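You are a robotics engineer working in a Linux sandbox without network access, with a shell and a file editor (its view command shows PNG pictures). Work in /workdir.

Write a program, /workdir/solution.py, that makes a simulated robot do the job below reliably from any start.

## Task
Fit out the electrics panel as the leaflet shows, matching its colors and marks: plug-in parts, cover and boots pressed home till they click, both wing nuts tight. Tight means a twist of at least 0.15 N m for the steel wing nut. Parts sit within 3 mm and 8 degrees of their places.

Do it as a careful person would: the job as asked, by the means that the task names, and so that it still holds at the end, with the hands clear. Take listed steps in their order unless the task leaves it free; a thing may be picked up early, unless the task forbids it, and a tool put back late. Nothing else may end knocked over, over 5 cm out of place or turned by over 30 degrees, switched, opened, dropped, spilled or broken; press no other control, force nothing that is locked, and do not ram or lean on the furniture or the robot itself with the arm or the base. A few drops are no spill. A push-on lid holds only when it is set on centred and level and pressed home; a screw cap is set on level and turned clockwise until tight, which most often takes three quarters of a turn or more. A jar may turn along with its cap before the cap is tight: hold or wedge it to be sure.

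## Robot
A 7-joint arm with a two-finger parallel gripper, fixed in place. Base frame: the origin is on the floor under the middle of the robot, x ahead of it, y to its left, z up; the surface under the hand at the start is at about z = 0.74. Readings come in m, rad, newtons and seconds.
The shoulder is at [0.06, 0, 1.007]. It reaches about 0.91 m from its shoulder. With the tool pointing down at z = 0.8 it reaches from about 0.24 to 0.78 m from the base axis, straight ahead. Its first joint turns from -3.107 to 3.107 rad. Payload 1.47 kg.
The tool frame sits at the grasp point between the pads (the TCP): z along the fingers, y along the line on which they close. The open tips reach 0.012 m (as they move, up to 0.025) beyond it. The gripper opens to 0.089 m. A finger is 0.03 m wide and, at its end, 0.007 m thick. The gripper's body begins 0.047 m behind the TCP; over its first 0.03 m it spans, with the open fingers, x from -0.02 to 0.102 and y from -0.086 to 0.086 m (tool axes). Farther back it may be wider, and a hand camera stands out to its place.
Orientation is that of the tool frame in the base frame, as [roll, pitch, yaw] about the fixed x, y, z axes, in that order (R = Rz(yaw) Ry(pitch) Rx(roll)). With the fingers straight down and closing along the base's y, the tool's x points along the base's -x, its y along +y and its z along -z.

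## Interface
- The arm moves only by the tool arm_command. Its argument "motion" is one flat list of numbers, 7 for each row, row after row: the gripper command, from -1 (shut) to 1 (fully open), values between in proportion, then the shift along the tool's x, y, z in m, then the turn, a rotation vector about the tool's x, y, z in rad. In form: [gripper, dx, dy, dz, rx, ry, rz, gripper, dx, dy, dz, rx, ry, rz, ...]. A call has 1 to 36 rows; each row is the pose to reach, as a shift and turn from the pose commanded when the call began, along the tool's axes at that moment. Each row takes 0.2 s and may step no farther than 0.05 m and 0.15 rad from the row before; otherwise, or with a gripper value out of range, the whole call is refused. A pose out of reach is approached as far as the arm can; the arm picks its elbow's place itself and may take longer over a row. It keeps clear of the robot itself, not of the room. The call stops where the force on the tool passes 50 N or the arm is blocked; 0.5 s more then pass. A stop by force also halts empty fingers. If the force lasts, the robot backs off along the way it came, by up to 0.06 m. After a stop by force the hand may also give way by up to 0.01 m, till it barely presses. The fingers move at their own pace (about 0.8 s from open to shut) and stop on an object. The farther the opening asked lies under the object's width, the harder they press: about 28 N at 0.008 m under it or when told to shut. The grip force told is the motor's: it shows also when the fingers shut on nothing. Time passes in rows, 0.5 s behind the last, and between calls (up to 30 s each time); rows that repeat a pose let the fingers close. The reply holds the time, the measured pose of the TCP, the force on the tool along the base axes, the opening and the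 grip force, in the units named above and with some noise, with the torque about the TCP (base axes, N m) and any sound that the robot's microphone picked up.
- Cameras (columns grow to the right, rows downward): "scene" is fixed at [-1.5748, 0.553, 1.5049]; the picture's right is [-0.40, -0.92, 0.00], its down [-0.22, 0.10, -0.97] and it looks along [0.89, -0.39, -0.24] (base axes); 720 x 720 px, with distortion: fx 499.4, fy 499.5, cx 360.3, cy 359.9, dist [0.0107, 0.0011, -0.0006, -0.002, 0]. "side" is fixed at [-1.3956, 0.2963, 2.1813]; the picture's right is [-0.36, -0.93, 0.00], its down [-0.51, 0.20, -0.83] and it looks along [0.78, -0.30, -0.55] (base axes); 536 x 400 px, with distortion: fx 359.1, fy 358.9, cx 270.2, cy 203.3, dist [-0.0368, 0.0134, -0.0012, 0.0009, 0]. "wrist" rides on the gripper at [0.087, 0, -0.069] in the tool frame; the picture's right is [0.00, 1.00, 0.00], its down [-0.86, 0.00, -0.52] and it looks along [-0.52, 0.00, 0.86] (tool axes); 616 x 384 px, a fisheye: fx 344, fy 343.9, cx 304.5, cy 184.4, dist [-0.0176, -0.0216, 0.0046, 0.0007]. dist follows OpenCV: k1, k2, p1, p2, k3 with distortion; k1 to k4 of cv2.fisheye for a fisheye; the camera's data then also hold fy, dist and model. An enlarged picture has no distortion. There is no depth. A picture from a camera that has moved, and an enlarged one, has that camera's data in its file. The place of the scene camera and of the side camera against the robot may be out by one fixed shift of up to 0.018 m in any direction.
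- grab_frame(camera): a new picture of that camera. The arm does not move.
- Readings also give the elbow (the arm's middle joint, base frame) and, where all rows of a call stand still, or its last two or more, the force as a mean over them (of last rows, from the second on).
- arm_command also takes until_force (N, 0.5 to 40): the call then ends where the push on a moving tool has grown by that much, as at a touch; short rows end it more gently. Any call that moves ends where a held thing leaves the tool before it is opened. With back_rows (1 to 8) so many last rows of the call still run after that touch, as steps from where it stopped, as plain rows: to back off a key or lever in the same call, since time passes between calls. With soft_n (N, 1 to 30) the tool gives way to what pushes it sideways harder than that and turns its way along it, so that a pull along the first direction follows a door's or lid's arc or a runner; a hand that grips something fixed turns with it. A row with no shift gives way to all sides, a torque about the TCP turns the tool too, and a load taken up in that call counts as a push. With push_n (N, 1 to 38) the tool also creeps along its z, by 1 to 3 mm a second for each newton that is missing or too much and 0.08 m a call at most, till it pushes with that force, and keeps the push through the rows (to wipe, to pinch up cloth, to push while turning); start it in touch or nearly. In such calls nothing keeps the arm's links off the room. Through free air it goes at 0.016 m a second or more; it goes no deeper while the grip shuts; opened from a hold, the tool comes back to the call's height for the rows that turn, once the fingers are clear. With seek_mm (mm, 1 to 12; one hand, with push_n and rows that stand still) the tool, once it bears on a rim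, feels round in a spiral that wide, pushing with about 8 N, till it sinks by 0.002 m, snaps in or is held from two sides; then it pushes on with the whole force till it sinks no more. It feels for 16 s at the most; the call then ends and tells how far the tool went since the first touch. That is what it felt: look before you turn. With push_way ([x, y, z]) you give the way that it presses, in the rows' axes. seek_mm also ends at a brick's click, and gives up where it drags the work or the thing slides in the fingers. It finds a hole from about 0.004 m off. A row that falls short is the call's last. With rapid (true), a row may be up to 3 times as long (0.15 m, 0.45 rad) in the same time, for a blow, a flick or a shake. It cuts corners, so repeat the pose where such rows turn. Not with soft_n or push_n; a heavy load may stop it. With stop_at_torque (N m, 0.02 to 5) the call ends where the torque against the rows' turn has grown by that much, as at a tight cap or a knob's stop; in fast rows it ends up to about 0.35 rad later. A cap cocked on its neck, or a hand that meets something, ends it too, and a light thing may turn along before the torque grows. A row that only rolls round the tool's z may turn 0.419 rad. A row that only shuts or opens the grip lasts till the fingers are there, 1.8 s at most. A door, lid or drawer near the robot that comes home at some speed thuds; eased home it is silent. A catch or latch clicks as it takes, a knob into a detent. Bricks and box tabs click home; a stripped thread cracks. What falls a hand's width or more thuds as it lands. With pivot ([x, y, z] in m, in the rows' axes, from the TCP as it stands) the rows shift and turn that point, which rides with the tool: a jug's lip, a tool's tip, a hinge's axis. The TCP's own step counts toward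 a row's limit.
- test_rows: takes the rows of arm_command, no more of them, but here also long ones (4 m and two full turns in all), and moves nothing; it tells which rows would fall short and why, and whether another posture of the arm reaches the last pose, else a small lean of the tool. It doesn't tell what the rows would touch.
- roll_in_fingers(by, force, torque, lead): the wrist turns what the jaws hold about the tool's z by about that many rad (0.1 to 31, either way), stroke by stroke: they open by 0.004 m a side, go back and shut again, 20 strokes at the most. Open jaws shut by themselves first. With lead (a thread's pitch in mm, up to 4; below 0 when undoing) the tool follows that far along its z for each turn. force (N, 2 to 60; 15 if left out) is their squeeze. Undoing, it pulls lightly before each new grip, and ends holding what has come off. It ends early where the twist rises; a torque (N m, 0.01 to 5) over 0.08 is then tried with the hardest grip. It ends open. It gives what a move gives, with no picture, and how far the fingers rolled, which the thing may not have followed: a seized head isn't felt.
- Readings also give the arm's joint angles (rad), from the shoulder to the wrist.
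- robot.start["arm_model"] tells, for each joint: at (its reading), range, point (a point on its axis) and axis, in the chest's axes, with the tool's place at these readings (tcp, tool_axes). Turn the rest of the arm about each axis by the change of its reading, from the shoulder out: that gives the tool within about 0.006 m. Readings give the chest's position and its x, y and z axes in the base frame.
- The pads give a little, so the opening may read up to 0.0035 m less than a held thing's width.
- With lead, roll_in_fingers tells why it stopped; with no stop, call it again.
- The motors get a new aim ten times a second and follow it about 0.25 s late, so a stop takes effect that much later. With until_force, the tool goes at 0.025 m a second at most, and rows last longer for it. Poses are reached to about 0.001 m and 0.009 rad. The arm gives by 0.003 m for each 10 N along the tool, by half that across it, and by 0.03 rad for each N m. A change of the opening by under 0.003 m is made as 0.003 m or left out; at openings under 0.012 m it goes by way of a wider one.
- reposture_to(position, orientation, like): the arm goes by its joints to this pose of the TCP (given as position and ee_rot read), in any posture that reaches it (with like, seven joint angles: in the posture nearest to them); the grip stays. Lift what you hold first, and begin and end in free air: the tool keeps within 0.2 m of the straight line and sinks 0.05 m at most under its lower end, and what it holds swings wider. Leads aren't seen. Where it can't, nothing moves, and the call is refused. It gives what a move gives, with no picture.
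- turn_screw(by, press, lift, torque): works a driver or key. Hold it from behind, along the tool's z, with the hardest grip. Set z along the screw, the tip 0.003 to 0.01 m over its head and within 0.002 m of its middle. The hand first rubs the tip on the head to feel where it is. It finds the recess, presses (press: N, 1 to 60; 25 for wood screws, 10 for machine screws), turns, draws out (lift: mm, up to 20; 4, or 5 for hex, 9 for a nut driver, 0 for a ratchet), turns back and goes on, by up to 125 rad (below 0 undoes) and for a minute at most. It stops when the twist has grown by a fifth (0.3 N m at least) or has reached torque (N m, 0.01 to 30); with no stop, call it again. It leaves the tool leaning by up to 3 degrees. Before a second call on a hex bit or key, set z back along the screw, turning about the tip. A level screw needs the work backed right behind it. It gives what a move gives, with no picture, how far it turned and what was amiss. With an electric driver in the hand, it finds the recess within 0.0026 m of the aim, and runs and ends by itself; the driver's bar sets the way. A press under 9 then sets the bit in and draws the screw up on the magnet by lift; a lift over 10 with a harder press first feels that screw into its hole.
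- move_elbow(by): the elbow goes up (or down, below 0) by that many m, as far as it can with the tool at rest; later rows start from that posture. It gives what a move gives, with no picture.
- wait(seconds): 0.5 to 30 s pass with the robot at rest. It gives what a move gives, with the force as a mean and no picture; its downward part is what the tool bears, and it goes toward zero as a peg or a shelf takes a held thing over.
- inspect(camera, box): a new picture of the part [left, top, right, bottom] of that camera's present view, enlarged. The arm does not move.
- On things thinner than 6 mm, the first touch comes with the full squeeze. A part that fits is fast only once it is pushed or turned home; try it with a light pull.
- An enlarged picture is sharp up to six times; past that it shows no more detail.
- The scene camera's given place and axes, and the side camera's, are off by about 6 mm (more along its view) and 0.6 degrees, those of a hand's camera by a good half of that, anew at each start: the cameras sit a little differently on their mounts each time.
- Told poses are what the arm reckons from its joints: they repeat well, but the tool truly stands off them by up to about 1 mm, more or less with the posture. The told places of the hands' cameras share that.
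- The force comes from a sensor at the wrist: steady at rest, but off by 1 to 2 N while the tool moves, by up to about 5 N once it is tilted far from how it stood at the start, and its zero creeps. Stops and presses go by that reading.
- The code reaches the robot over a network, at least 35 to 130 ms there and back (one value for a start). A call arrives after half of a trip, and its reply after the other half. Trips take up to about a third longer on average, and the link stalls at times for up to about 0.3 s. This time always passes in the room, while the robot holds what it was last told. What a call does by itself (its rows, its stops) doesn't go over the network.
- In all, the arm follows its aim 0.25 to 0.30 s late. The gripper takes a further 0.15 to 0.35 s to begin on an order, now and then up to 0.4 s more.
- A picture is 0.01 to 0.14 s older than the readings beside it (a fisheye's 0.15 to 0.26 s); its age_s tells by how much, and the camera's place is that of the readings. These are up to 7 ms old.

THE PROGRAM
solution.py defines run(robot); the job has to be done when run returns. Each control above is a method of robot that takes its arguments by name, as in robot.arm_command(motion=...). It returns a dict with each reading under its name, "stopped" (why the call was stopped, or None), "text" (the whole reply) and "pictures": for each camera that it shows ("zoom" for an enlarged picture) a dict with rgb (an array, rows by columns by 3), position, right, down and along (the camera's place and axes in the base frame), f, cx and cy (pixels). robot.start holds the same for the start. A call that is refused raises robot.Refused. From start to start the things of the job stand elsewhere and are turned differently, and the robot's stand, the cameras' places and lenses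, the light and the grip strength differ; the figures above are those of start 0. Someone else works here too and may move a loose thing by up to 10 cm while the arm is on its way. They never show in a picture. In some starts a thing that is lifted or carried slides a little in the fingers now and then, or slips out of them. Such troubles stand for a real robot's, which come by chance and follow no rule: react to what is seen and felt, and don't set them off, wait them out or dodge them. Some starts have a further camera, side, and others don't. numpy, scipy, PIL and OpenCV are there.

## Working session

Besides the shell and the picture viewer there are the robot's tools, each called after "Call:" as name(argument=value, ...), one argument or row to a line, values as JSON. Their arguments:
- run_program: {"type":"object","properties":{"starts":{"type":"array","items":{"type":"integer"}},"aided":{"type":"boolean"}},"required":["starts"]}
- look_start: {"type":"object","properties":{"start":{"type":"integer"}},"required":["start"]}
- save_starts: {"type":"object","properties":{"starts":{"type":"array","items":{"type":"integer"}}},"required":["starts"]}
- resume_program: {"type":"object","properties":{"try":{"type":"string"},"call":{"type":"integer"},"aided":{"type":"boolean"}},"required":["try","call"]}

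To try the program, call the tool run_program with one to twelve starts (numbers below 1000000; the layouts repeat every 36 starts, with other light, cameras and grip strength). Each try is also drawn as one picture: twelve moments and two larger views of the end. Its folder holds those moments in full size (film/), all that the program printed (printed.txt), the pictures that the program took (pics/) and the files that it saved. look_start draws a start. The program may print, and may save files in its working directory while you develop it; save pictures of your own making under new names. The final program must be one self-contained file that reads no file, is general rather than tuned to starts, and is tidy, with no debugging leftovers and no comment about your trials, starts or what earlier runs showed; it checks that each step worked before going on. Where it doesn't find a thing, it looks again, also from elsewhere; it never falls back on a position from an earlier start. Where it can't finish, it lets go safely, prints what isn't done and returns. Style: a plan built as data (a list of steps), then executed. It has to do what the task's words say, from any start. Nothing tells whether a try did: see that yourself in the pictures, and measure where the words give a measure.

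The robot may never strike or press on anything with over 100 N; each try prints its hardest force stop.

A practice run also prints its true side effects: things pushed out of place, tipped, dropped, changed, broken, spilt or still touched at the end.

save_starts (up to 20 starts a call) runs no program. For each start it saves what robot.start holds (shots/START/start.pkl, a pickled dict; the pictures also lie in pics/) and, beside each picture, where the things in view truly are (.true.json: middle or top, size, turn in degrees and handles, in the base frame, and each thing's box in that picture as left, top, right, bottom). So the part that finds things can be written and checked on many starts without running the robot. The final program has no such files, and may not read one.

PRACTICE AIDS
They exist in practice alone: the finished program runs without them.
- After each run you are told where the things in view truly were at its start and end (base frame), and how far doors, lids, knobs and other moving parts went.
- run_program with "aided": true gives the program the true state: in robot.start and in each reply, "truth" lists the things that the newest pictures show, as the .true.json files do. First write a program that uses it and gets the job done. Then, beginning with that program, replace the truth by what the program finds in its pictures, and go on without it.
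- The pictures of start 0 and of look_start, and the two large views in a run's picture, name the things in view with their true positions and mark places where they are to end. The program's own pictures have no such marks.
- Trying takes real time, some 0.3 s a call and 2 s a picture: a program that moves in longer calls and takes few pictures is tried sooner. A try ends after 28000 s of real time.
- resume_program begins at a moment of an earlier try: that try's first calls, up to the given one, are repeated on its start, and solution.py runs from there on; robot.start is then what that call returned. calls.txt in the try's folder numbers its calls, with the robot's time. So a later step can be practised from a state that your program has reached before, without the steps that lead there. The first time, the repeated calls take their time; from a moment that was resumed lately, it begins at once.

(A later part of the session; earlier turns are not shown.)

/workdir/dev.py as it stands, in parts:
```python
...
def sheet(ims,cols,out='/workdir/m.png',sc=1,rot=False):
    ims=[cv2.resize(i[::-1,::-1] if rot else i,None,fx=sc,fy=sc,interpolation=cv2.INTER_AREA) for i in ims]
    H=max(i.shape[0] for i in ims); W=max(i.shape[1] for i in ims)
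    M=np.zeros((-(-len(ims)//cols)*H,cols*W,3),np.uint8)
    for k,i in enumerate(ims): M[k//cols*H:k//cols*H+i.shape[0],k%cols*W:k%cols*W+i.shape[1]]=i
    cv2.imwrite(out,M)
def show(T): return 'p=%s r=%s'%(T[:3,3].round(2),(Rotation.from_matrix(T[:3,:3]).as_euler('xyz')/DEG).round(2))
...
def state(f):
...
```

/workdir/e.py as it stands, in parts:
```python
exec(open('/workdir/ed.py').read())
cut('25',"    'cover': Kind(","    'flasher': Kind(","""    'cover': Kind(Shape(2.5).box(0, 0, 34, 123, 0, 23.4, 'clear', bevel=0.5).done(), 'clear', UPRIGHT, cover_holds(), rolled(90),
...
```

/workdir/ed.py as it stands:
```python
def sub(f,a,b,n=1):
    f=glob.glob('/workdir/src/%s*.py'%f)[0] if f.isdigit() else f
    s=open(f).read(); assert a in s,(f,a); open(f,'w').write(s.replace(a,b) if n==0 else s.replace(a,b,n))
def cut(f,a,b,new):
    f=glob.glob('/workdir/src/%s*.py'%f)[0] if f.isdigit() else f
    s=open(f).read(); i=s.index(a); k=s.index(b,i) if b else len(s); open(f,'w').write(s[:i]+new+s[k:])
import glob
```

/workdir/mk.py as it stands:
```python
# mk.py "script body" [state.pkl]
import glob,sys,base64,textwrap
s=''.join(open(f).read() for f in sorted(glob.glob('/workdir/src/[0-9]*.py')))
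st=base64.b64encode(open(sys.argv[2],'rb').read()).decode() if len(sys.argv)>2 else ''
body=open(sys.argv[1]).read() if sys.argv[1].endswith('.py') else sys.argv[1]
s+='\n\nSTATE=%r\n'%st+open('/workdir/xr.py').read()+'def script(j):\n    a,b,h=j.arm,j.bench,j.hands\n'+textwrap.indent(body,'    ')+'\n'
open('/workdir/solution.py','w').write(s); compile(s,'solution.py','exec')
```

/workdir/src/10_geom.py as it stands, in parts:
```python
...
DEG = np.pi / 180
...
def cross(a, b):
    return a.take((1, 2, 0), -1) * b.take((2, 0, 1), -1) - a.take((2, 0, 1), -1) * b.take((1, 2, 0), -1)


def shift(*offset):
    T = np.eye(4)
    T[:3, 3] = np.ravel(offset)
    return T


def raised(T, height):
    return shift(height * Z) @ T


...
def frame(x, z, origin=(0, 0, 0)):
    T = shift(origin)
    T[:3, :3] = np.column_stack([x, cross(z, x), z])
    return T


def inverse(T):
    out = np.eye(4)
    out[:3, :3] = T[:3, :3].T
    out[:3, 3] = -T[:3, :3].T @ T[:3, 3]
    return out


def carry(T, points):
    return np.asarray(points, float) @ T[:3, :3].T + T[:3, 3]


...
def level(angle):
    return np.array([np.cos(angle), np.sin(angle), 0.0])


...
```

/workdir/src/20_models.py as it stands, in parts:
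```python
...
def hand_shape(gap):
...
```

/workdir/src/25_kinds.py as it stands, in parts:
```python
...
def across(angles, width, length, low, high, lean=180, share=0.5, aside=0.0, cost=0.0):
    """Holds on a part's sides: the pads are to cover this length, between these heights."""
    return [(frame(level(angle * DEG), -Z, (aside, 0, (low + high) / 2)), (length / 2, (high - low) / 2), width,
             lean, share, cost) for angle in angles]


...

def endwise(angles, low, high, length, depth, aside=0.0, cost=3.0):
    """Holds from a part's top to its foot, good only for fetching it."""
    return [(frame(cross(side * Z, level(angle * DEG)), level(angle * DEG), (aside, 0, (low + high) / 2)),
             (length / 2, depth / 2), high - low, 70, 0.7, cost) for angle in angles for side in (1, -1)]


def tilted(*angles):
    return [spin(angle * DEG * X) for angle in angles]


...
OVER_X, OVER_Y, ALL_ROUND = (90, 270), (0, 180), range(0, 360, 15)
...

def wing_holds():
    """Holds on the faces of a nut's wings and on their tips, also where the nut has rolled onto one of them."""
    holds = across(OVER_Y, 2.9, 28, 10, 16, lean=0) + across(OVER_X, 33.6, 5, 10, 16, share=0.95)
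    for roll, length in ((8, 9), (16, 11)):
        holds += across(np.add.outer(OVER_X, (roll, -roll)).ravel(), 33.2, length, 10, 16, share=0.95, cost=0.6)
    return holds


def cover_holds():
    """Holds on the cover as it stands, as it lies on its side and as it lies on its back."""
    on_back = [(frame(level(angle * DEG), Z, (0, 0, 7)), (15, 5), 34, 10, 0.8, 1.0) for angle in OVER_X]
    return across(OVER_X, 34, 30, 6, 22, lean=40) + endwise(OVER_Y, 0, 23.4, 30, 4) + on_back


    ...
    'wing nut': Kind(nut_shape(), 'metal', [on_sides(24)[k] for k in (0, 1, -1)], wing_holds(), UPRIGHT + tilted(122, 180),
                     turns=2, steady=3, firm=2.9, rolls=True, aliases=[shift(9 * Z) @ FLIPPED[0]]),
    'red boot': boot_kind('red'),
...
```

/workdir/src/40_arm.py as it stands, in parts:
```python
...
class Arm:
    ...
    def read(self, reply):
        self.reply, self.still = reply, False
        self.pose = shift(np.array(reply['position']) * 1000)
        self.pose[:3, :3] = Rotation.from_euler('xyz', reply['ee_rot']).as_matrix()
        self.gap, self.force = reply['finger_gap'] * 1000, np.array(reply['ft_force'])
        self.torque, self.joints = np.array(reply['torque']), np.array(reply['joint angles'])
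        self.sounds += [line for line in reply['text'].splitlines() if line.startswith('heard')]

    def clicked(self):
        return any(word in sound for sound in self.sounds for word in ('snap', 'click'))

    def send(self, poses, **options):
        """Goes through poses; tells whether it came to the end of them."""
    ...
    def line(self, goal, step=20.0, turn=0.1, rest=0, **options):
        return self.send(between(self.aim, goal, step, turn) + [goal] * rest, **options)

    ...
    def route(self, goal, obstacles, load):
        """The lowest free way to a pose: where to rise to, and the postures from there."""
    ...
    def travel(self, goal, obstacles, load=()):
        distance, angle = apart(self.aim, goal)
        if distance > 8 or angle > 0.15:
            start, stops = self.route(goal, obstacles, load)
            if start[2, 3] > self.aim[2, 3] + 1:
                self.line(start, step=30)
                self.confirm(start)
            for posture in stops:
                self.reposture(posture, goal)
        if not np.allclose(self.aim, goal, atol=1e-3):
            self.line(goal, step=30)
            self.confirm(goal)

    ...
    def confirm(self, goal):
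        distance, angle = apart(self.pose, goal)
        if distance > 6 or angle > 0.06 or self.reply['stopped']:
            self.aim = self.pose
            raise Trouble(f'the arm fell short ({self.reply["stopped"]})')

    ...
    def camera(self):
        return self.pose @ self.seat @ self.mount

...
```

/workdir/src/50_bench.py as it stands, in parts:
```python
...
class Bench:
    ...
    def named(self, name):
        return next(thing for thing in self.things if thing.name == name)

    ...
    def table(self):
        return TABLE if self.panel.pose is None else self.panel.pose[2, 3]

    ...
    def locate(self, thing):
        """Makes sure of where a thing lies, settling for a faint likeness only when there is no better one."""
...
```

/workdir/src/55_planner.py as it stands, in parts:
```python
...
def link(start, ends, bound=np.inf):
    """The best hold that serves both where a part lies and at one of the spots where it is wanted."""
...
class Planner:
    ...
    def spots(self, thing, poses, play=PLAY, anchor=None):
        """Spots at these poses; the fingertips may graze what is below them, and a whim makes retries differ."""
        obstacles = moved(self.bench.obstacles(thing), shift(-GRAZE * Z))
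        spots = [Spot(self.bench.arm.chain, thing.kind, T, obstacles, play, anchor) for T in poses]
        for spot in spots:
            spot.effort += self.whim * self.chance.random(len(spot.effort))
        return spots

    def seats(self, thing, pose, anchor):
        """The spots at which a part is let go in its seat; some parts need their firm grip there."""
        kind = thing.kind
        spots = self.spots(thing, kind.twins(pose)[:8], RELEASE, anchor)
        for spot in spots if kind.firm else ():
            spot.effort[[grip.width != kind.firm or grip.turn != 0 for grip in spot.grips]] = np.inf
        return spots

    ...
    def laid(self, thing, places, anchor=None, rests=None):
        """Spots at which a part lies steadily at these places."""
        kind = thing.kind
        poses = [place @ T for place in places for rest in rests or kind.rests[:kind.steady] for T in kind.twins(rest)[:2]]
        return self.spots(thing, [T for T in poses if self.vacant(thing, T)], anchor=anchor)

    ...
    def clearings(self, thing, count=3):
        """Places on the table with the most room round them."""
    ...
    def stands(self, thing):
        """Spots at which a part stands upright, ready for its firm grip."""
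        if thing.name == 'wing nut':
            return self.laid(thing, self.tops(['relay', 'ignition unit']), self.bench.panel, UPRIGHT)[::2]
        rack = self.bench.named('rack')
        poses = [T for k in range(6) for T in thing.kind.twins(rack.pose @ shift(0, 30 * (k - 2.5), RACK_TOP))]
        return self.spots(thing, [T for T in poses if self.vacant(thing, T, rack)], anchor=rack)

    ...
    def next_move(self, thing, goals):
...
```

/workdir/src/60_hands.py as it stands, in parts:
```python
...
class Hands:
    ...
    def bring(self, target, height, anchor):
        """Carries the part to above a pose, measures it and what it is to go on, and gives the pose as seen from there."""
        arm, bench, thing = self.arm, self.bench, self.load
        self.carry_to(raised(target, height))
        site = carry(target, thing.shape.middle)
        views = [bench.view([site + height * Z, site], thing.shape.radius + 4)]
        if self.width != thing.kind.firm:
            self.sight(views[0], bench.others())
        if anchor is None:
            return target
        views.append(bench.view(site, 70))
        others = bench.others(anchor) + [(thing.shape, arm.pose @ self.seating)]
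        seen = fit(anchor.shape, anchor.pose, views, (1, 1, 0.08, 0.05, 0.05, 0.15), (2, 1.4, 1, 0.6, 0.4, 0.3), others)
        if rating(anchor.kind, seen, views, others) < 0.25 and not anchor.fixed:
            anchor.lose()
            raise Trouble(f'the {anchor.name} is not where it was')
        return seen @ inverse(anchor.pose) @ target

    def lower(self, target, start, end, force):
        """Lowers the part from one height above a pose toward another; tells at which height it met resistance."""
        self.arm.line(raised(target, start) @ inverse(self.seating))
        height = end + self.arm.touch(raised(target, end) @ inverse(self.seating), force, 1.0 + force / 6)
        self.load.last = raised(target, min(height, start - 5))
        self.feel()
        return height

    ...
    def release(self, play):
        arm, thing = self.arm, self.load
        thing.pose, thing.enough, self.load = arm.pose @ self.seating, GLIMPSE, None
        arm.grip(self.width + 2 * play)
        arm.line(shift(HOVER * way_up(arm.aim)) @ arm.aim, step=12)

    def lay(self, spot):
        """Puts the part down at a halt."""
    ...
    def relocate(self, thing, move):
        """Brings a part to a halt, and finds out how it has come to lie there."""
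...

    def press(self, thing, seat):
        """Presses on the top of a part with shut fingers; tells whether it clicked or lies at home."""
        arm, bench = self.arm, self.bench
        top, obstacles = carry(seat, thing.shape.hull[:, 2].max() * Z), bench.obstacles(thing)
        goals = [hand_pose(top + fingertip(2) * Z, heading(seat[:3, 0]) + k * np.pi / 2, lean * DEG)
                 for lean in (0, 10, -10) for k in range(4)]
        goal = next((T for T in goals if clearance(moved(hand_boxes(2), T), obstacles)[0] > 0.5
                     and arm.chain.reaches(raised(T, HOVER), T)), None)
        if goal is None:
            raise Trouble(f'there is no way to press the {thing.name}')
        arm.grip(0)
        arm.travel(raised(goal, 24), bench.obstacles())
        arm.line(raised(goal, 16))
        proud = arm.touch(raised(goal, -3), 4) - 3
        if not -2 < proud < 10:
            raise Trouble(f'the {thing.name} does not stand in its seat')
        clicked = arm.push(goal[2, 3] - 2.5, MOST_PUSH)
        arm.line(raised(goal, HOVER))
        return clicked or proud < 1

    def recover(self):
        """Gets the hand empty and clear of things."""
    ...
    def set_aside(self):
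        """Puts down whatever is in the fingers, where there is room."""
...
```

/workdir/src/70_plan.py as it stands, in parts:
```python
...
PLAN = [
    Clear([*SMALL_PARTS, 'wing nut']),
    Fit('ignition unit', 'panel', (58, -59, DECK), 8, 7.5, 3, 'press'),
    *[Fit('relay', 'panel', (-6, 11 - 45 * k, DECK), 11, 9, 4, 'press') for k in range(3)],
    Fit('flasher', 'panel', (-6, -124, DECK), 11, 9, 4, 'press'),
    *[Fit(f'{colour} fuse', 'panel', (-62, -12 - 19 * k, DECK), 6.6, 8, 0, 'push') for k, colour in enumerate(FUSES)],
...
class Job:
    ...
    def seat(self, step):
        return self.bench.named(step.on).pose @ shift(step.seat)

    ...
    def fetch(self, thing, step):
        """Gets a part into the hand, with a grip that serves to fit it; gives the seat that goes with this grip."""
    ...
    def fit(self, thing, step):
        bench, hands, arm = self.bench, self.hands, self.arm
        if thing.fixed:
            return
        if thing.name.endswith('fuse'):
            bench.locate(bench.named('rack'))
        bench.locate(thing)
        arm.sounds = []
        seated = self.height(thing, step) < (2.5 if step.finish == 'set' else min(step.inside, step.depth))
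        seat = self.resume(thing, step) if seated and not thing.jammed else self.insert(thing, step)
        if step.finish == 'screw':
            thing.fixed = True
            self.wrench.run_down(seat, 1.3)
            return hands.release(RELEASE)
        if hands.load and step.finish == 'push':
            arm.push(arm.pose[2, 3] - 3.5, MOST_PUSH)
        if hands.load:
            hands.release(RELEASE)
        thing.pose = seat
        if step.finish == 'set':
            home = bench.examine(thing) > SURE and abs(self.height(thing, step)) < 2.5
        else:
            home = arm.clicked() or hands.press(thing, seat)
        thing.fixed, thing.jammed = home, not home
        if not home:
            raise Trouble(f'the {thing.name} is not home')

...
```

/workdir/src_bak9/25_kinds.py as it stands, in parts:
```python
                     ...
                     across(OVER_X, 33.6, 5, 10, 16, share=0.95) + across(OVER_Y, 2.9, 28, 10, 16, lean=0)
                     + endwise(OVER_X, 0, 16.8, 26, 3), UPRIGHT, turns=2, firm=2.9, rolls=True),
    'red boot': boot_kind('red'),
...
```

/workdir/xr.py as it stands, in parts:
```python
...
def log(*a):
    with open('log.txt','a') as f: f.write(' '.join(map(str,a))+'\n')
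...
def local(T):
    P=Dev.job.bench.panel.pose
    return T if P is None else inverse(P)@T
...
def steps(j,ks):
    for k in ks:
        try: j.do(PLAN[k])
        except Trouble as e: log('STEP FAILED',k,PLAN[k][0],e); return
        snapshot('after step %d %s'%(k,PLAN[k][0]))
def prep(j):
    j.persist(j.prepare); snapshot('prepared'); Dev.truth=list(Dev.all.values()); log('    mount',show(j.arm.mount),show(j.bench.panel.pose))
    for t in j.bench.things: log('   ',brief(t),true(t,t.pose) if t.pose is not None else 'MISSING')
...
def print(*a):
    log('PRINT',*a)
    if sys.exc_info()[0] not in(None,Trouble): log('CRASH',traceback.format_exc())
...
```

```bash
cd /workdir; cat > t77.py <<'E'
import re,glob,numpy as np,collections
num=lambda x:[float(v) for v in re.findall(r'-?\d+\.?\d*',x.split(' p[')[1])[:6]]
bad=[];good=[]
for d in sorted(glob.glob('runs/04[7-9]*')+glob.glob('runs/05[0124]*')):
    L=open(d+'/log.txt').read().split('\n'); out=[]; tgt=None
    for i,l in enumerate(L):
        if l.startswith('bring()'): tgt=[float(v) for v in re.findall(r'-?\d+\.?\d*',l)[:3]]
        if l.startswith('lower()') and tgt and abs(tgt[2]-26)<.3 and abs(tgt[0]+62)<2.5 and ' g5.' in L[i+1] and 'arm2' in L[i+1]:
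            R=[];k=i+1;snap=False
            while ' g5.' in L[k] and 'arm2' in L[k]:
                R.append(num(L[k]))
                if 'snap' in L[k]: snap=True;break
                k+=1
            R=np.array(R); F=R[:,5]; 
            if len(R)<2: continue
            P=R[:-1] if snap else R[:F.argmax()+1]
            zi=lambda f:np.interp(f,np.maximum.accumulate(P[:,5]),P[:,2]) if P[:,5].max()>f else np.nan
            rec=(d[5:],float(l.split()[2]),P[:,5].max(),zi(9)-zi(16),zi(9)-zi(24),R[min(2,len(R)-1),0]-tgt[0],R[min(2,len(R)-1),1]-tgt[1])
            (good if snap else bad).append(rec)
            if not snap:
                pr=[x for x in L[k:k+40] if x.startswith('press')]
                print('%s h%.1f F%.0f s16 %.2f s24 %.2f dx %.1f dy %.1f'%rec,pr[0][:30] if pr else '')
G=np.array([g[1:] for g in good]); print(len(good),len(bad))
for n,c in zip('h F s16 s24 dx dy'.split(),G.T): print(n,np.nanpercentile(c,[0,2,10,50,90,98,100]).round(2),np.isfinite(c).sum())
E
python3 t77.py
```

```text
049_start93 h6.7 F21 s16 1.01 s24 nan dx 1.1 dy 0.2 
050_start119 h7.5 F14 s16 nan s24 nan dx 1.0 dy 0.3 
050_start121 h6.2 F18 s16 0.04 s24 nan dx 1.3 dy -0.1 
051_start145 h6.5 F17 s16 1.72 s24 nan dx 1.0 dy -0.3 
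051_start145 h7.4 F21 s16 0.75 s24 nan dx 1.7 dy -0.2 press(yellow fuse) -> True  cp
051_start151 h7.8 F19 s16 2.87 s24 nan dx 0.7 dy -0.7 
051_start151 h7.8 F15 s16 nan s24 nan dx 0.7 dy -0.2 press(beige fuse) -> True  cpu
051_start172 h6.2 F16 s16 nan s24 nan dx 0.7 dy 0.3 
052_start160 h7.2 F21 s16 -0.08 s24 nan dx -0.2 dy 0.5 press(yellow fuse) -> True  cp
052_start160 h6.0 F16 s16 nan s24 nan dx 0.2 dy 0.4 
052_start163 h7.3 F26 s16 -0.02 s24 0.18 dx -0.2 dy 0.2 press(red fuse) -> True  cpu0.
054_start188 h7.6 F28 s16 0.46 s24 2.23 dx 1.0 dy 0.1 press(red fuse) -> True  cpu0.
054_start188 h7.4 F25 s16 -0.02 s24 0.26 dx 0.7 dy 0.6 press(yellow fuse) -> True  cp
054_start188 h7.1 F14 s16 nan s24 nan dx 0.3 dy 0.2 press(white fuse) -> True  cpu
054_start212 h6.9 F41 s16 0.00 s24 0.06 dx 1.4 dy -0.9 press(white fuse) -> False  cp
054_start212 h5.6 F41 s16 0.00 s24 0.06 dx 5.2 dy -0.7 press(white fuse) -> False  cp
054_start214 h6.2 F15 s16 nan s24 nan dx 0.9 dy 0.0 
054_start214 h6.4 F15 s16 nan s24 nan dx 1.8 dy -0.1 
054_start215 h6.9 F26 s16 0.00 s24 0.27 dx -0.6 dy 0.3 press(yellow fuse) -> False  c
054_start215 h4.9 F17 s16 1.15 s24 nan dx -3.9 dy -0.4 
054_start215 h6.1 F17 s16 1.47 s24 nan dx 0.2 dy 0.2 
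222 21
h [4.98 5.44 5.75 6.44 7.11 7.44 7.81] 222
F [13.5  14.53 17.2  21.3  27.2  30.17 31.7 ] 222
s16 [-0.04  0.07  0.23  0.97  1.88  2.26  2.52] 208
s24 [0.24 0.36 0.48 1.06 2.68 2.92 2.97] 64
dx [-0.6  -0.26  0.2   0.8   1.4   2.16  2.4 ] 222
dy [-0.9  -0.7  -0.3   0.    0.3   0.56  1.1 ] 222
```

```bash
cd /workdir; cat > t78.py <<'E'
import re,glob
for d in sorted(glob.glob('runs/04[4-9]*')+glob.glob('runs/05[0124]*')):
    L=open(d+'/log.txt').read().split('\n')
    for i,l in enumerate(L):
        if l.startswith('press') and 'fuse' in l:
            k=i-1
            while 'until_force' not in L[k]: k-=1
            z=float(re.findall(r'-?\d+\.?\d*',L[k].split(' p[')[1])[2])
            print(d[5:],'%.1f'%(z-23.56-38.3),l[:40])
E
python3 t78.py; sed -n '/after step 9 /,/after step 10 /p' runs/054_start212/log.txt | grep -B3 'TROUBLE' | cut -c1-120; ls runs/054_start212/v0[67]*.jpg | tr '\n' ' ' | sed 's/runs.054_start212.//g'
```

```text
051_start145 3.3 press(yellow fuse) -> True  cpu0.1
051_start151 3.4 press(beige fuse) -> True  cpu0.0
052_start160 3.1 press(yellow fuse) -> True  cpu0.0
052_start163 5.3 press(red fuse) -> True  cpu0.0
054_start188 2.8 press(red fuse) -> True  cpu0.1
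054_start188 2.9 press(yellow fuse) -> True  cpu0.1
054_start188 2.8 press(white fuse) -> True  cpu0.0
054_start212 6.8 press(white fuse) -> False  cpu0.1
054_start212 7.1 press(white fuse) -> False  cpu0.1
054_start215 7.3 press(yellow fuse) -> False  cpu0.1
   REFUSED reposture_to it found no way there; nothing moved [0.08 0.19 0.   2.33 0.81 0.76 1.  ] [-0.29  0.93  0.06  1.
   #669 t913 rep  p[ -81.1 -172.8   69.2] F[ 3.3  0.8 -2.4] M[0.1  0.47 0.29] g18.9  
   #670 t916 rep  p[-152.  -225.8   54.7] F[ 3.4  1.2 -2.6] M[0.12 0.48 0.37] g18.9  
bring TROUBLE the rack is not where it was
v0602.jpg v0611.jpg v0612.jpg v0628.jpg v0631.jpg v0634.jpg v0637.jpg v0641.jpg v0650.jpg v0651.jpg v0658.jpg v0661.jpg v0664.jpg v0672.jpg v0673.jpg v0682.jpg v0685.jpg v0688.jpg v0691.jpg v0695.jpg v0702.jpg v0703.jpg v0710.jpg v0713.jpg v0716.jpg v0725.jpg v0726.jpg v0733.jpg v0736.jpg v0740.jpg v0749.jpg v0750.jpg v0767.jpg v0770.jpg v0773.jpg v0776.jpg v0780.jpg v0789.jpg v0790.jpg v0797.jpg 
```

```bash
cd /workdir; cat > t78.py <<'E'
import re,glob,collections,numpy as np
top={'relay':51,'flasher':56,'ignition unit':46,'cover':40.4,'red boot':112,'black boot':112}; R=collections.defaultdict(list)
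for d in sorted(glob.glob('runs/04[7-9]*')+glob.glob('runs/05[0124]*')):
    L=open(d+'/log.txt').read().split('\n')
    for i,l in enumerate(L):
        if l.startswith('press(') and 'fuse' not in l:
            k=i-1
            while 'until_force' not in L[k]: k-=1
            z=float(re.findall(r'-?\d+\.?\d*',L[k].split(' p[')[1])[2]); n=l[6:l.index(')')]
            R[n,'True' in l].append(round(z-23.56-top[n],1))
for k,v in sorted(R.items()): print(k,len(v),np.percentile(v,[0,10,50,90,100]).round(1))
E
python3 t78.py; python3 -c "
from dev import *
sheet([cv2.imread('runs/054_start212/v%04d.jpg'%n) for n in (672,673,790)],3,sc=0.62)"
```

```text
('black boot', True) 25 [0.7 1.  1.5 2.1 2.4]
('cover', False) 4 [5.3 5.3 5.5 6.2 6.4]
('cover', True) 34 [1.6 1.9 2.5 3.3 6.8]
('flasher', True) 42 [0.2 0.9 1.3 2.  2.8]
('ignition unit', True) 44 [0.7 0.9 1.4 2.1 2.3]
('red boot', True) 25 [0.4 0.9 1.5 1.9 2.4]
('relay', True) 128 [5.9 6.8 7.6 8.3 9.3]
```

View /workdir/m.png

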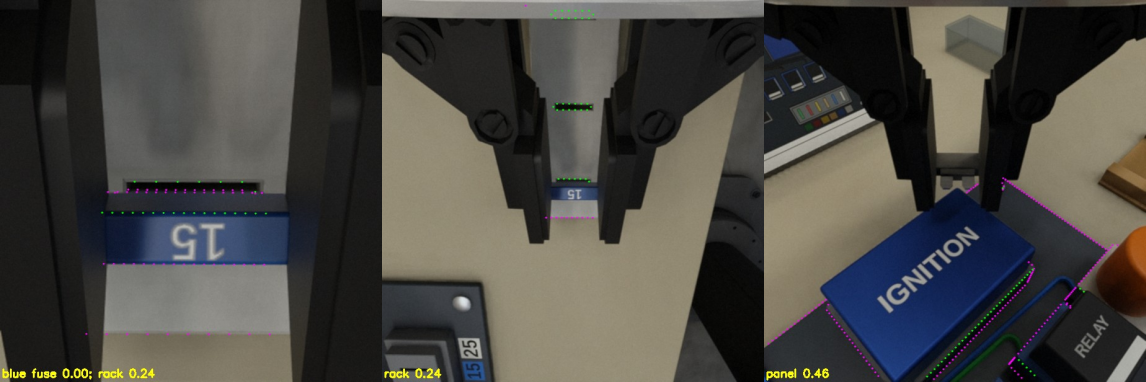

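```bash
cd /workdir; python3 - <<'E'
exec(open('/workdir/ed.py').read())
sub('60',"views, others) < 0.25 and not anchor.fixed","views, others) < 0.17 and not anchor.fixed")
sub('60',"def press(self, thing, seat):","def press(self, thing, seat, depth):")
sub('60',"if not -2 < proud < 10:","if not -2 < proud < depth - 0.4:")
sub('70',"hands.press(thing, seat)","hands.press(thing, seat, step.depth)")
cut('25','def endwise(','def tilted','''def endwise(angles, low, high, length, depth, aside=0.0, cost=3.0, share=0.7):
    """Holds from a part's top to its foot, good only for fetching it."""
    return [(frame(cross(side * Z, level(angle * DEG)), level(angle * DEG), (aside, 0, (low + high) / 2)),
             (length / 2, depth / 2), high - low, 70, share, cost) for angle in angles for side in (1, -1)]


''')
cut('25','def wing_holds(','def cover_holds','''def wing_holds():
    """Holds on the faces of a nut's wings and on their tips, and one for a nut that has rolled onto a wing."""
    holds = across(OVER_Y, 2.9, 28, 10, 16, lean=0) + across(OVER_X, 33.6, 5, 10, 16, share=0.95)
    return holds + endwise(OVER_X, 0, 16.8, 27, 4, cost=2.0, share=0.95)


''')
sub('25',"turns=2, steady=3, firm=2.9","turns=2, firm=2.9")
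sub('40','''            if start[2, 3] > self.aim[2, 3] + 1:
                self.line(start, step=30)
                self.confirm(start)
''','''            if start[2, 3] > self.aim[2, 3] + 1 and not self.line(start, step=30):
                self.confirm(self.pose)
                start, stops = self.route(goal, obstacles, load)
                self.line(start, step=30)
                self.confirm(start)
''')
E
cat > x3.py <<'E'
prep(j); steps(j,[0,2])
cover=b.named('cover'); step=PLAN[12]
for k in range(7):
    try:
        b.locate(cover); seat=j.fetch(cover,step); a.sounds=[]
        seen=h.bring(seat,30,b.panel)
        ht=h.lower(seen,24,1,8); off=lambda:(inverse(seen)@a.pose@h.seating)
        log('TRIAL',k,'%.1f'%ht,show(off()),'cam',(inverse(seen)@a.camera())[:2,3].round())
        if ht>5:
            a.send([a.aim]*2,push_n=8,seek_mm=3); a.aim=a.pose
            log('SEEK',show(off()),a.force.round(1),a.gap,str(a.reply['stopped']),[l for l in a.reply['text'].split('\n') if 'seek' in l or 'felt' in l or 'sank' in l])
        if a.clicked(): log('CLICKED'); h.release(3.5); cover.pose=seat; cover.fixed=True; break
        a.line(raised(a.aim,40)); h.set_aside()
    except j.mishaps as e: log('TROUBLE',e); h.recover()
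nut=b.named('wing nut')
for k in range(3):
    try:
        b.locate(nut); start,=j.planner.spots(nut,[nut.pose])
        h.relocate(nut,link(start,j.planner.laid(nut,j.planner.clearings(nut,2+k)[-12:],None,nut.kind.rests[1:3] if nut.pose[2,2]<0.5 else nut.kind.rests[:1])))
        log('NUT lies',show(local(nut.pose)))
        j.fetch(nut,PLAN[16]); log('NUT FETCHED'); h.lay(link(j.planner.spots(nut,[a.pose@h.seating])[0],j.planner.stands(nut)).spot)
    except Exception as e: log('TROUBLE',traceback.format_exc()[-200:]); h.recover()
E
python3 mk.py x3.py; cat > t79.py <<'E'
from dev import *
j=state('runs/054_start213/state1139.pkl'); b=j.bench; P=b.panel.pose
nut=[t for t in b.things if t.name=='wing nut' and not t.fixed][0]
for xy,r in (((-141,403.8),(90,15.5,-49)),((-141,403.8),(90,8,-49)),((-155,-16),(90,15,5)),((-155,-16),(90,0,5)),((140,200),(90,-18,100)),((140,200),(90,5,100))):
    T=shift(*xy,7); T[:3,:3]=Rotation.from_euler('xyz',np.array(r)*DEG).as_matrix(); nut.pose=P@T; nut.pose[2,3]=b.table()+6.5
    t=time.time(); m=j.planner.next_move(nut,j.planner.seats(nut,j.seat(PLAN[17]),b.panel))
    print(r,type(m).__name__,*((round(m.cost,1),m.width,show(inverse(P)@m.spot.pose),'tip %.1f'%(carry(nut.pose@m.hold,hand_shape(round(m.width)).hull)[:,2].min()-b.table())) if isinstance(m,Move) else ()),'%.1fs'%(time.time()-t))
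E
python3 t79.py
```

```text
(90, 15.5, -49) Move 2.5 16.8 p=[ -5.46 -25.95  57.5 ] r=[90.   -0.01 -0.07] tip 0.1 4.4s
(90, 8, -49) Move 0.6 33.6 p=[ -5.46 -25.95  57.5 ] r=[90.   -0.01 -0.07] tip 0.2 2.5s
(90, 15, 5) Move 2.5 16.8 p=[ -5.46 -25.95  57.5 ] r=[90.   -0.01 -0.07] tip 0.2 3.6s
(90, 0, 5) Move 2.5 33.6 p=[ -5.47 -34.35  50.97] r=[ -0.     0.01 179.93] tip 1.2 0.7s
(90, -18, 100) Move 2.8 16.8 p=[ -5.46 -25.95  57.5 ] r=[90.   -0.01 -0.07] tip -0.5 3.8s
(90, 5, 100) Move 0.2 33.6 p=[ -5.46 -25.95  57.5 ] r=[90.   -0.01 -0.07] tip 1.3 2.0s
```

Call:
run_program(
  starts=[211,215,145,146,121,138],
  aided=true,
)

```text
start 211: the program ran to its end; ended at 1034 s after 659 calls; force stops 0; side effects: none; picture: runs/055_start211/film.png
truly, at the start (base frame, m): battery pad middle [0.535, 0.392, 0.758], turned -106.0 degrees; small battery middle [0.32, 0.039, 0.786], turned 20.0 degrees; hold-down bar middle [0.517, 0.329, 0.758], turned -106.0 degrees; steel wing nut middle [0.573, 0.204, 0.746], turned 28.0 degrees; red terminal boot middle [0.429, 0.258, 0.747], turned -98.0 degrees; steel wing nut middle [0.466, 0.495, 0.746], turned -105.0 degrees; black terminal boot middle [0.343, 0.213, 0.747], turned 36.0 degrees; beige fuse middle [0.626, -0.267, 0.743], turned 11.0 degrees; red fuse middle [0.346, -0.185, 0.743], turned 123.0 degrees; blue fuse middle [0.574, -0.045, 0.747], turned 0.0 degrees; yellow fuse middle [0.538, -0.441, 0.743], turned 175.0 degrees; white fuse middle [0.314, -0.063, 0.743], turned 132.0 degrees; green fuse middle [0.406, -0.168, 0.749], turned 138.0 degrees; relay middle [0.291, -0.186, 0.754], turned 48.0 degrees; relay middle [0.617, -0.133, 0.754], turned 114.0 degrees; relay middle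 [0.405, -0.281, 0.754], turned -156.0 degrees
truly, at the end (base frame, m): battery pad middle [0.535, 0.392, 0.758], turned -106.0 degrees; small battery middle [0.32, 0.039, 0.786], turned 20.0 degrees; hold-down bar middle [0.517, 0.329, 0.758], turned -106.0 degrees; steel wing nut middle [0.573, 0.204, 0.746], turned 28.0 degrees; red terminal boot middle [0.429, 0.258, 0.747], turned -98.0 degrees; steel wing nut middle [0.465, -0.022, 0.8], turned 150.0 degrees; black terminal boot middle [0.343, 0.213, 0.747], turned 36.0 degrees; beige fuse middle [0.626, -0.267, 0.743], turned 11.0 degrees; red fuse middle [0.346, -0.185, 0.743], turned 123.0 degrees; blue fuse middle [0.489, 0.207, 0.743], turned 32.0 degrees; yellow fuse middle [0.538, -0.441, 0.743], turned 175.0 degrees; white fuse middle [0.314, -0.063, 0.743], turned 132.0 degrees; green fuse middle [0.33, 0.386, 0.743], turned 90.0 degrees; relay middle [0.464, -0.022, 0.773], turned -90.0 degrees; relay middle [0.617, -0.133, 0.754], turned 114.0 degrees; relay middle [0.405, -0.281, 0.754], turned -156.0 degrees

start 215: the program ran to its end; ended at 708 s after 463 calls; force stops 0; side effects: none; picture: runs/055_start215/film.png
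truly, at the start (base frame, m): battery pad middle [0.507, 0.317, 0.758], turned -79.0 degrees; small battery middle [0.52, 0.158, 0.786], turned -94.0 degrees; hold-down bar middle [0.519, 0.252, 0.758], turned -79.0 degrees; steel wing nut middle [0.346, 0.205, 0.746], turned 104.0 degrees; red terminal boot middle [0.307, 0.011, 0.747], turned -75.0 degrees; steel wing nut middle [0.42, 0.192, 0.746], turned 8.0 degrees; black terminal boot middle [0.334, -0.065, 0.747], turned -7.0 degrees; beige fuse middle [0.607, -0.267, 0.743], turned -123.0 degrees; red fuse middle [0.611, -0.323, 0.743], turned -135.0 degrees; blue fuse middle [0.558, -0.387, 0.743], turned 130.0 degrees; yellow fuse middle [0.291, -0.09, 0.743], turned 19.0 degrees; white fuse middle [0.502, -0.411, 0.743], turned -135.0 degrees; green fuse middle [0.302, -0.158, 0.743], turned -65.0 degrees; relay middle [0.685, -0.358, 0.754], turned -1.0 degrees; relay middle [0.387, -0.593, 0.754], turned -138.0 degrees; relay middle [0.381, -0.473, 0.754], turned 2.0 degrees
truly, at the end (base frame, m): battery pad middle [0.507, 0.317, 0.758], turned -79.0 degrees; small battery middle [0.52, 0.158, 0.786], turned -94.0 degrees; hold-down bar middle [0.519, 0.252, 0.758], turned -79.0 degrees; steel wing nut middle [0.463, -0.071, 0.8], turned 150.0 degrees; red terminal boot middle [0.307, 0.011, 0.747], turned -75.0 degrees; steel wing nut middle [0.42, 0.192, 0.746], turned 8.0 degrees; black terminal boot middle [0.334, -0.065, 0.747], turned -7.0 degrees; beige fuse middle [0.607, -0.267, 0.743], turned -123.0 degrees; red fuse middle [0.611, -0.323, 0.743], turned -135.0 degrees; blue fuse middle [0.558, -0.387, 0.743], turned 130.0 degrees; yellow fuse middle [0.291, -0.09, 0.743], turned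 19.0 degrees; green fuse middle [0.302, -0.158, 0.743], turned -65.0 degrees; relay middle [0.685, -0.358, 0.754], turned -1.0 degrees; relay middle [0.464, -0.072, 0.773], turned -90.0 degrees; relay middle [0.381, -0.473, 0.754], turned 2.0 degrees; flasher middle [0.382, -0.398, 0.755], turned -105.0 degrees

start 145: the program ran to its end; ended at 911 s after 536 calls; force stops 0; side effects: none; picture: runs/055_start145/film.png
truly, at the start (base frame, m): battery pad middle [0.507, 0.358, 0.758], turned -92.0 degrees; small battery middle [0.563, 0.208, 0.786], turned -113.0 degrees; hold-down bar middle [0.504, 0.292, 0.758], turned -92.0 degrees; steel wing nut middle [0.309, 0.287, 0.746], turned 128.0 degrees; red terminal boot middle [0.396, 0.163, 0.747], turned 134.0 degrees; steel wing nut middle [0.299, 0.011, 0.746], turned 117.0 degrees; black terminal boot middle [0.33, 0.398, 0.747], turned -21.0 degrees; beige fuse middle [0.634, -0.175, 0.743], turned 16.0 degrees; red fuse middle [0.481, -0.365, 0.743], turned 152.0 degrees; blue fuse middle [0.423, -0.449, 0.743], turned -61.0 degrees; yellow fuse middle [0.29, -0.052, 0.743], turned 4.0 degrees; white fuse middle [0.374, -0.133, 0.749], turned -142.0 degrees; green fuse middle [0.504, -0.165, 0.749], turned -115.0 degrees; relay middle [0.398, -0.276, 0.754], turned 54.0 degrees; relay middle [0.573, -0.24, 0.754], turned -140.0 degrees; relay middle [0.371, -0.514, 0.754], turned 125.0 degrees
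truly, at the end (base frame, m): battery pad middle [0.507, 0.358, 0.758], turned -92.0 degrees; small battery middle [0.563, 0.208, 0.786], turned -113.0 degrees; hold-down bar middle [0.504, 0.292, 0.758], turned -92.0 degrees; steel wing nut middle [0.525, -0.027, 0.755], turned 158.0 degrees; red terminal boot middle [0.396, 0.163, 0.747], turned 134.0 degrees; steel wing nut middle [0.299, 0.011, 0.746], turned 117.0 degrees; black terminal boot middle [0.33, 0.398, 0.747], turned -21.0 degrees; beige fuse middle [0.634, -0.175, 0.743], turned 16.0 degrees; red fuse middle [0.481, -0.365, 0.743], turned 152.0 degrees; yellow fuse middle [0.29, -0.052, 0.743], turned 4.0 degrees; green fuse middle [0.518, -0.339, 0.743], turned 147.0 degrees; relay middle [0.398, -0.276, 0.754], turned 54.0 degrees; relay middle [0.464, -0.022, 0.773], turned -90.0 degrees; flasher middle [0.38, -0.37, 0.755], turned -50.0 degrees; ignition unit middle [0.404, -0.201, 0.753], turned 11.0 degrees; fuse cover middle [0.59, -0.276, 0.752], turned 60.0 degrees

start 146: the program ran to its end; ended at 812 s after 526 calls; force stops 0; side effects: none; picture: runs/055_start146/film.png
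truly, at the start (base frame, m): battery pad middle [0.269, 0.646, 0.758], turned -29.0 degrees; small battery middle [0.171, 0.482, 0.786], turned 123.0 degrees; hold-down bar middle [0.327, 0.614, 0.758], turned -29.0 degrees; steel wing nut middle [0.1, 0.709, 0.746], turned 18.0 degrees; red terminal boot middle [0.116, 0.635, 0.747], turned -126.0 degrees; steel wing nut middle [0.278, 0.253, 0.746], turned -170.0 degrees; black terminal boot middle [0.489, 0.419, 0.747], turned -64.0 degrees; yellow fuse middle [0.326, 0.273, 0.749], turned -95.0 degrees; green fuse middle [0.612, -0.075, 0.743], turned -96.0 degrees; relay middle [0.704, 0.124, 0.754], turned -101.0 degrees; relay middle [0.688, -0.029, 0.754], turned -163.0 degrees; relay middle [0.549, 0.06, 0.754], turned -96.0 degrees; flasher middle [0.776, 0.221, 0.755], turned 179.0 degrees; ignition unit middle [0.351, 0.158, 0.754], turned -122.0 degrees; fuse cover middle [0.621, 0.316, 0.752], turned -39.0 degrees
truly, at the end (base frame, m): battery pad middle [0.269, 0.646, 0.758], turned -29.0 degrees; small battery middle [0.171, 0.482, 0.786], turned 123.0 degrees; hold-down bar middle [0.327, 0.614, 0.758], turned -29.0 degrees; steel wing nut middle [0.379, 0.349, 0.8], turned 15.0 degrees; red terminal boot middle [0.116, 0.635, 0.747], turned -126.0 degrees; steel wing nut middle [0.278, 0.253, 0.746], turned -170.0 degrees; black terminal boot middle [0.489, 0.419, 0.747], turned -64.0 degrees; beige fuse middle [0.543, 0.386, 0.743], turned 111.0 degrees; red fuse middle [0.506, 0.155, 0.743], turned -105.0 degrees; green fuse middle [0.612, -0.075, 0.743], turned -96.0 degrees; relay middle [0.704, 0.124, 0.754], turned -101.0 degrees; relay middle [0.688, -0.029, 0.754], turned -163.0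 degrees; relay middle [0.379, 0.348, 0.773], turned -45.0 degrees; flasher middle [0.776, 0.221, 0.755], turned 179.0 degrees; ignition unit middle [0.351, 0.158, 0.754], turned -122.0 degrees; fuse cover middle [-0.005, 0.545, 0.752], turned -42.0 degrees

start 121: the program ran to its end; ended at 1023 s after 688 calls; force stops 0; side effects: none; picture: runs/055_start121/film.png
truly, at the start (base frame, m): battery pad middle [0.12, 0.623, 0.758], turned -47.0 degrees; small battery middle [0.212, 0.439, 0.786], turned 56.0 degrees; hold-down bar middle [0.165, 0.575, 0.758], turned -47.0 degrees; steel wing nut middle [0.129, 0.389, 0.746], turned 156.0 degrees; red terminal boot middle [0.269, 0.227, 0.747], turned 134.0 degrees; steel wing nut middle [0.312, 0.624, 0.746], turned -59.0 degrees; black terminal boot middle [0.159, 0.322, 0.747], turned 58.0 degrees; beige fuse middle [0.538, 0.254, 0.749], turned -156.0 degrees; red fuse middle [0.58, 0.054, 0.743], turned 165.0 degrees; blue fuse middle [0.346, 0.188, 0.743], turned 28.0 degrees; yellow fuse middle [0.338, 0.128, 0.743], turned -172.0 degrees; white fuse middle [0.479, 0.105, 0.743], turned 42.0 degrees; green fuse middle [0.693, 0.354, 0.743], turned 134.0 degrees; relay middle [0.707, -0.035, 0.754], turned -17.0 degrees; relay middle [0.548, 0.131, 0.754], turned 40.0 degrees; relay middle [0.657, -0.14, 0.754], turned 175.0 degrees
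truly, at the end (base frame, m): battery pad middle [0.12, 0.623, 0.758], turned -47.0 degrees; small battery middle [0.212, 0.439, 0.786], turned 56.0 degrees; hold-down bar middle [0.165, 0.575, 0.758], turned -47.0 degrees; steel wing nut middle [0.129, 0.389, 0.746], turned 156.0 degrees; red terminal boot middle [0.269, 0.227, 0.747], turned 134.0 degrees; steel wing nut middle [0.415, 0.312, 0.8], turned -135.0 degrees; black terminal boot middle [0.159, 0.322, 0.747], turned 58.0 degrees; beige fuse middle [0.653, 0.054, 0.743], turned -120.0 degrees; red fuse middle [0.58, 0.054, 0.743], turned 165.0 degrees; blue fuse middle [0.346, 0.188, 0.743], turned 28.0 degrees; yellow fuse middle [0.338, 0.128, 0.743], turned -172.0 degrees; white fuse middle [0.479, 0.105, 0.743], turned 42.0 degrees; green fuse middle [0.693, 0.354, 0.743], turned 134.0 degrees; relay middle [0.707, -0.035, 0.754], turned -17.0 degrees; relay middle [0.548, 0.131, 0.754], turned 40.0 degrees; relay middle [0.414, 0.313, 0.773], turned -45.0 degrees

start 138: the program ran to its end; ended at 826 s after 481 calls; force stops 0; side effects: none; picture: runs/055_start138/film.png
truly, at the start (base frame, m): battery pad middle [0.082, 0.5, 0.758], turned -20.0 degrees; small battery middle [0.334, 0.481, 0.786], turned 23.0 degrees; hold-down bar middle [0.144, 0.477, 0.758], turned -20.0 degrees; steel wing nut middle [0.243, 0.399, 0.746], turned -144.0 degrees; red terminal boot middle [0.214, 0.305, 0.747], turned 117.0 degrees; steel wing nut middle [0.348, 0.586, 0.746], turned -42.0 degrees; black terminal boot middle [0.158, 0.387, 0.747], turned -16.0 degrees; beige fuse middle [0.746, -0.123, 0.743], turned 122.0 degrees; red fuse middle [0.482, 0.289, 0.749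], turned 16.0 degrees; blue fuse middle [0.352, 0.266, 0.749], turned 40.0 degrees; yellow fuse middle [0.621, 0.036, 0.743], turned -31.0 degrees; white fuse middle [0.808, 0.085, 0.743], turned 118.0 degrees; green fuse middle [0.461, 0.114, 0.744], turned -154.0 degrees; relay middle [0.694, -0.058, 0.754], turned -136.0 degrees; relay middle [0.649, 0.26, 0.754], turned 155.0 degrees; relay middle [0.393, 0.133, 0.754], turned -55.0 degrees
truly, at the end (base frame, m): battery pad middle [0.082, 0.5, 0.758], turned -20.0 degrees; small battery middle [0.341, 0.466, 0.786], turned 24.0 degrees; hold-down bar middle [0.144, 0.477, 0.758], turned -20.0 degrees; steel wing nut middle [0.243, 0.399, 0.746], turned -144.0 degrees; red terminal boot middle [0.214, 0.305, 0.747], turned 117.0 degrees; steel wing nut middle [0.348, 0.586, 0.746], turned -42.0 degrees; black terminal boot middle [0.158, 0.387, 0.747], turned -16.0 degrees; red fuse middle [0.222, 0.486, 0.743], turned -120.0 degrees; blue fuse middle [0.233, 0.612, 0.743], turned 61.0 degrees; green fuse middle [0.461, 0.114, 0.744], turned -154.0 degrees; relay middle [0.694, -0.058, 0.754], turned -136.0 degrees; relay middle [0.45, 0.277, 0.773], turned -45.0 degrees; relay middle [0.393, 0.133, 0.754], turned -55.0 degrees; flasher middle [0.594, 0.076, 0.755], turned 136.0 degrees; ignition unit middle [0.683, 0.199, 0.754], turned -147.0 degrees; fuse cover middle [0.278, 0.57, 0.752], turned -71.0 degrees
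```

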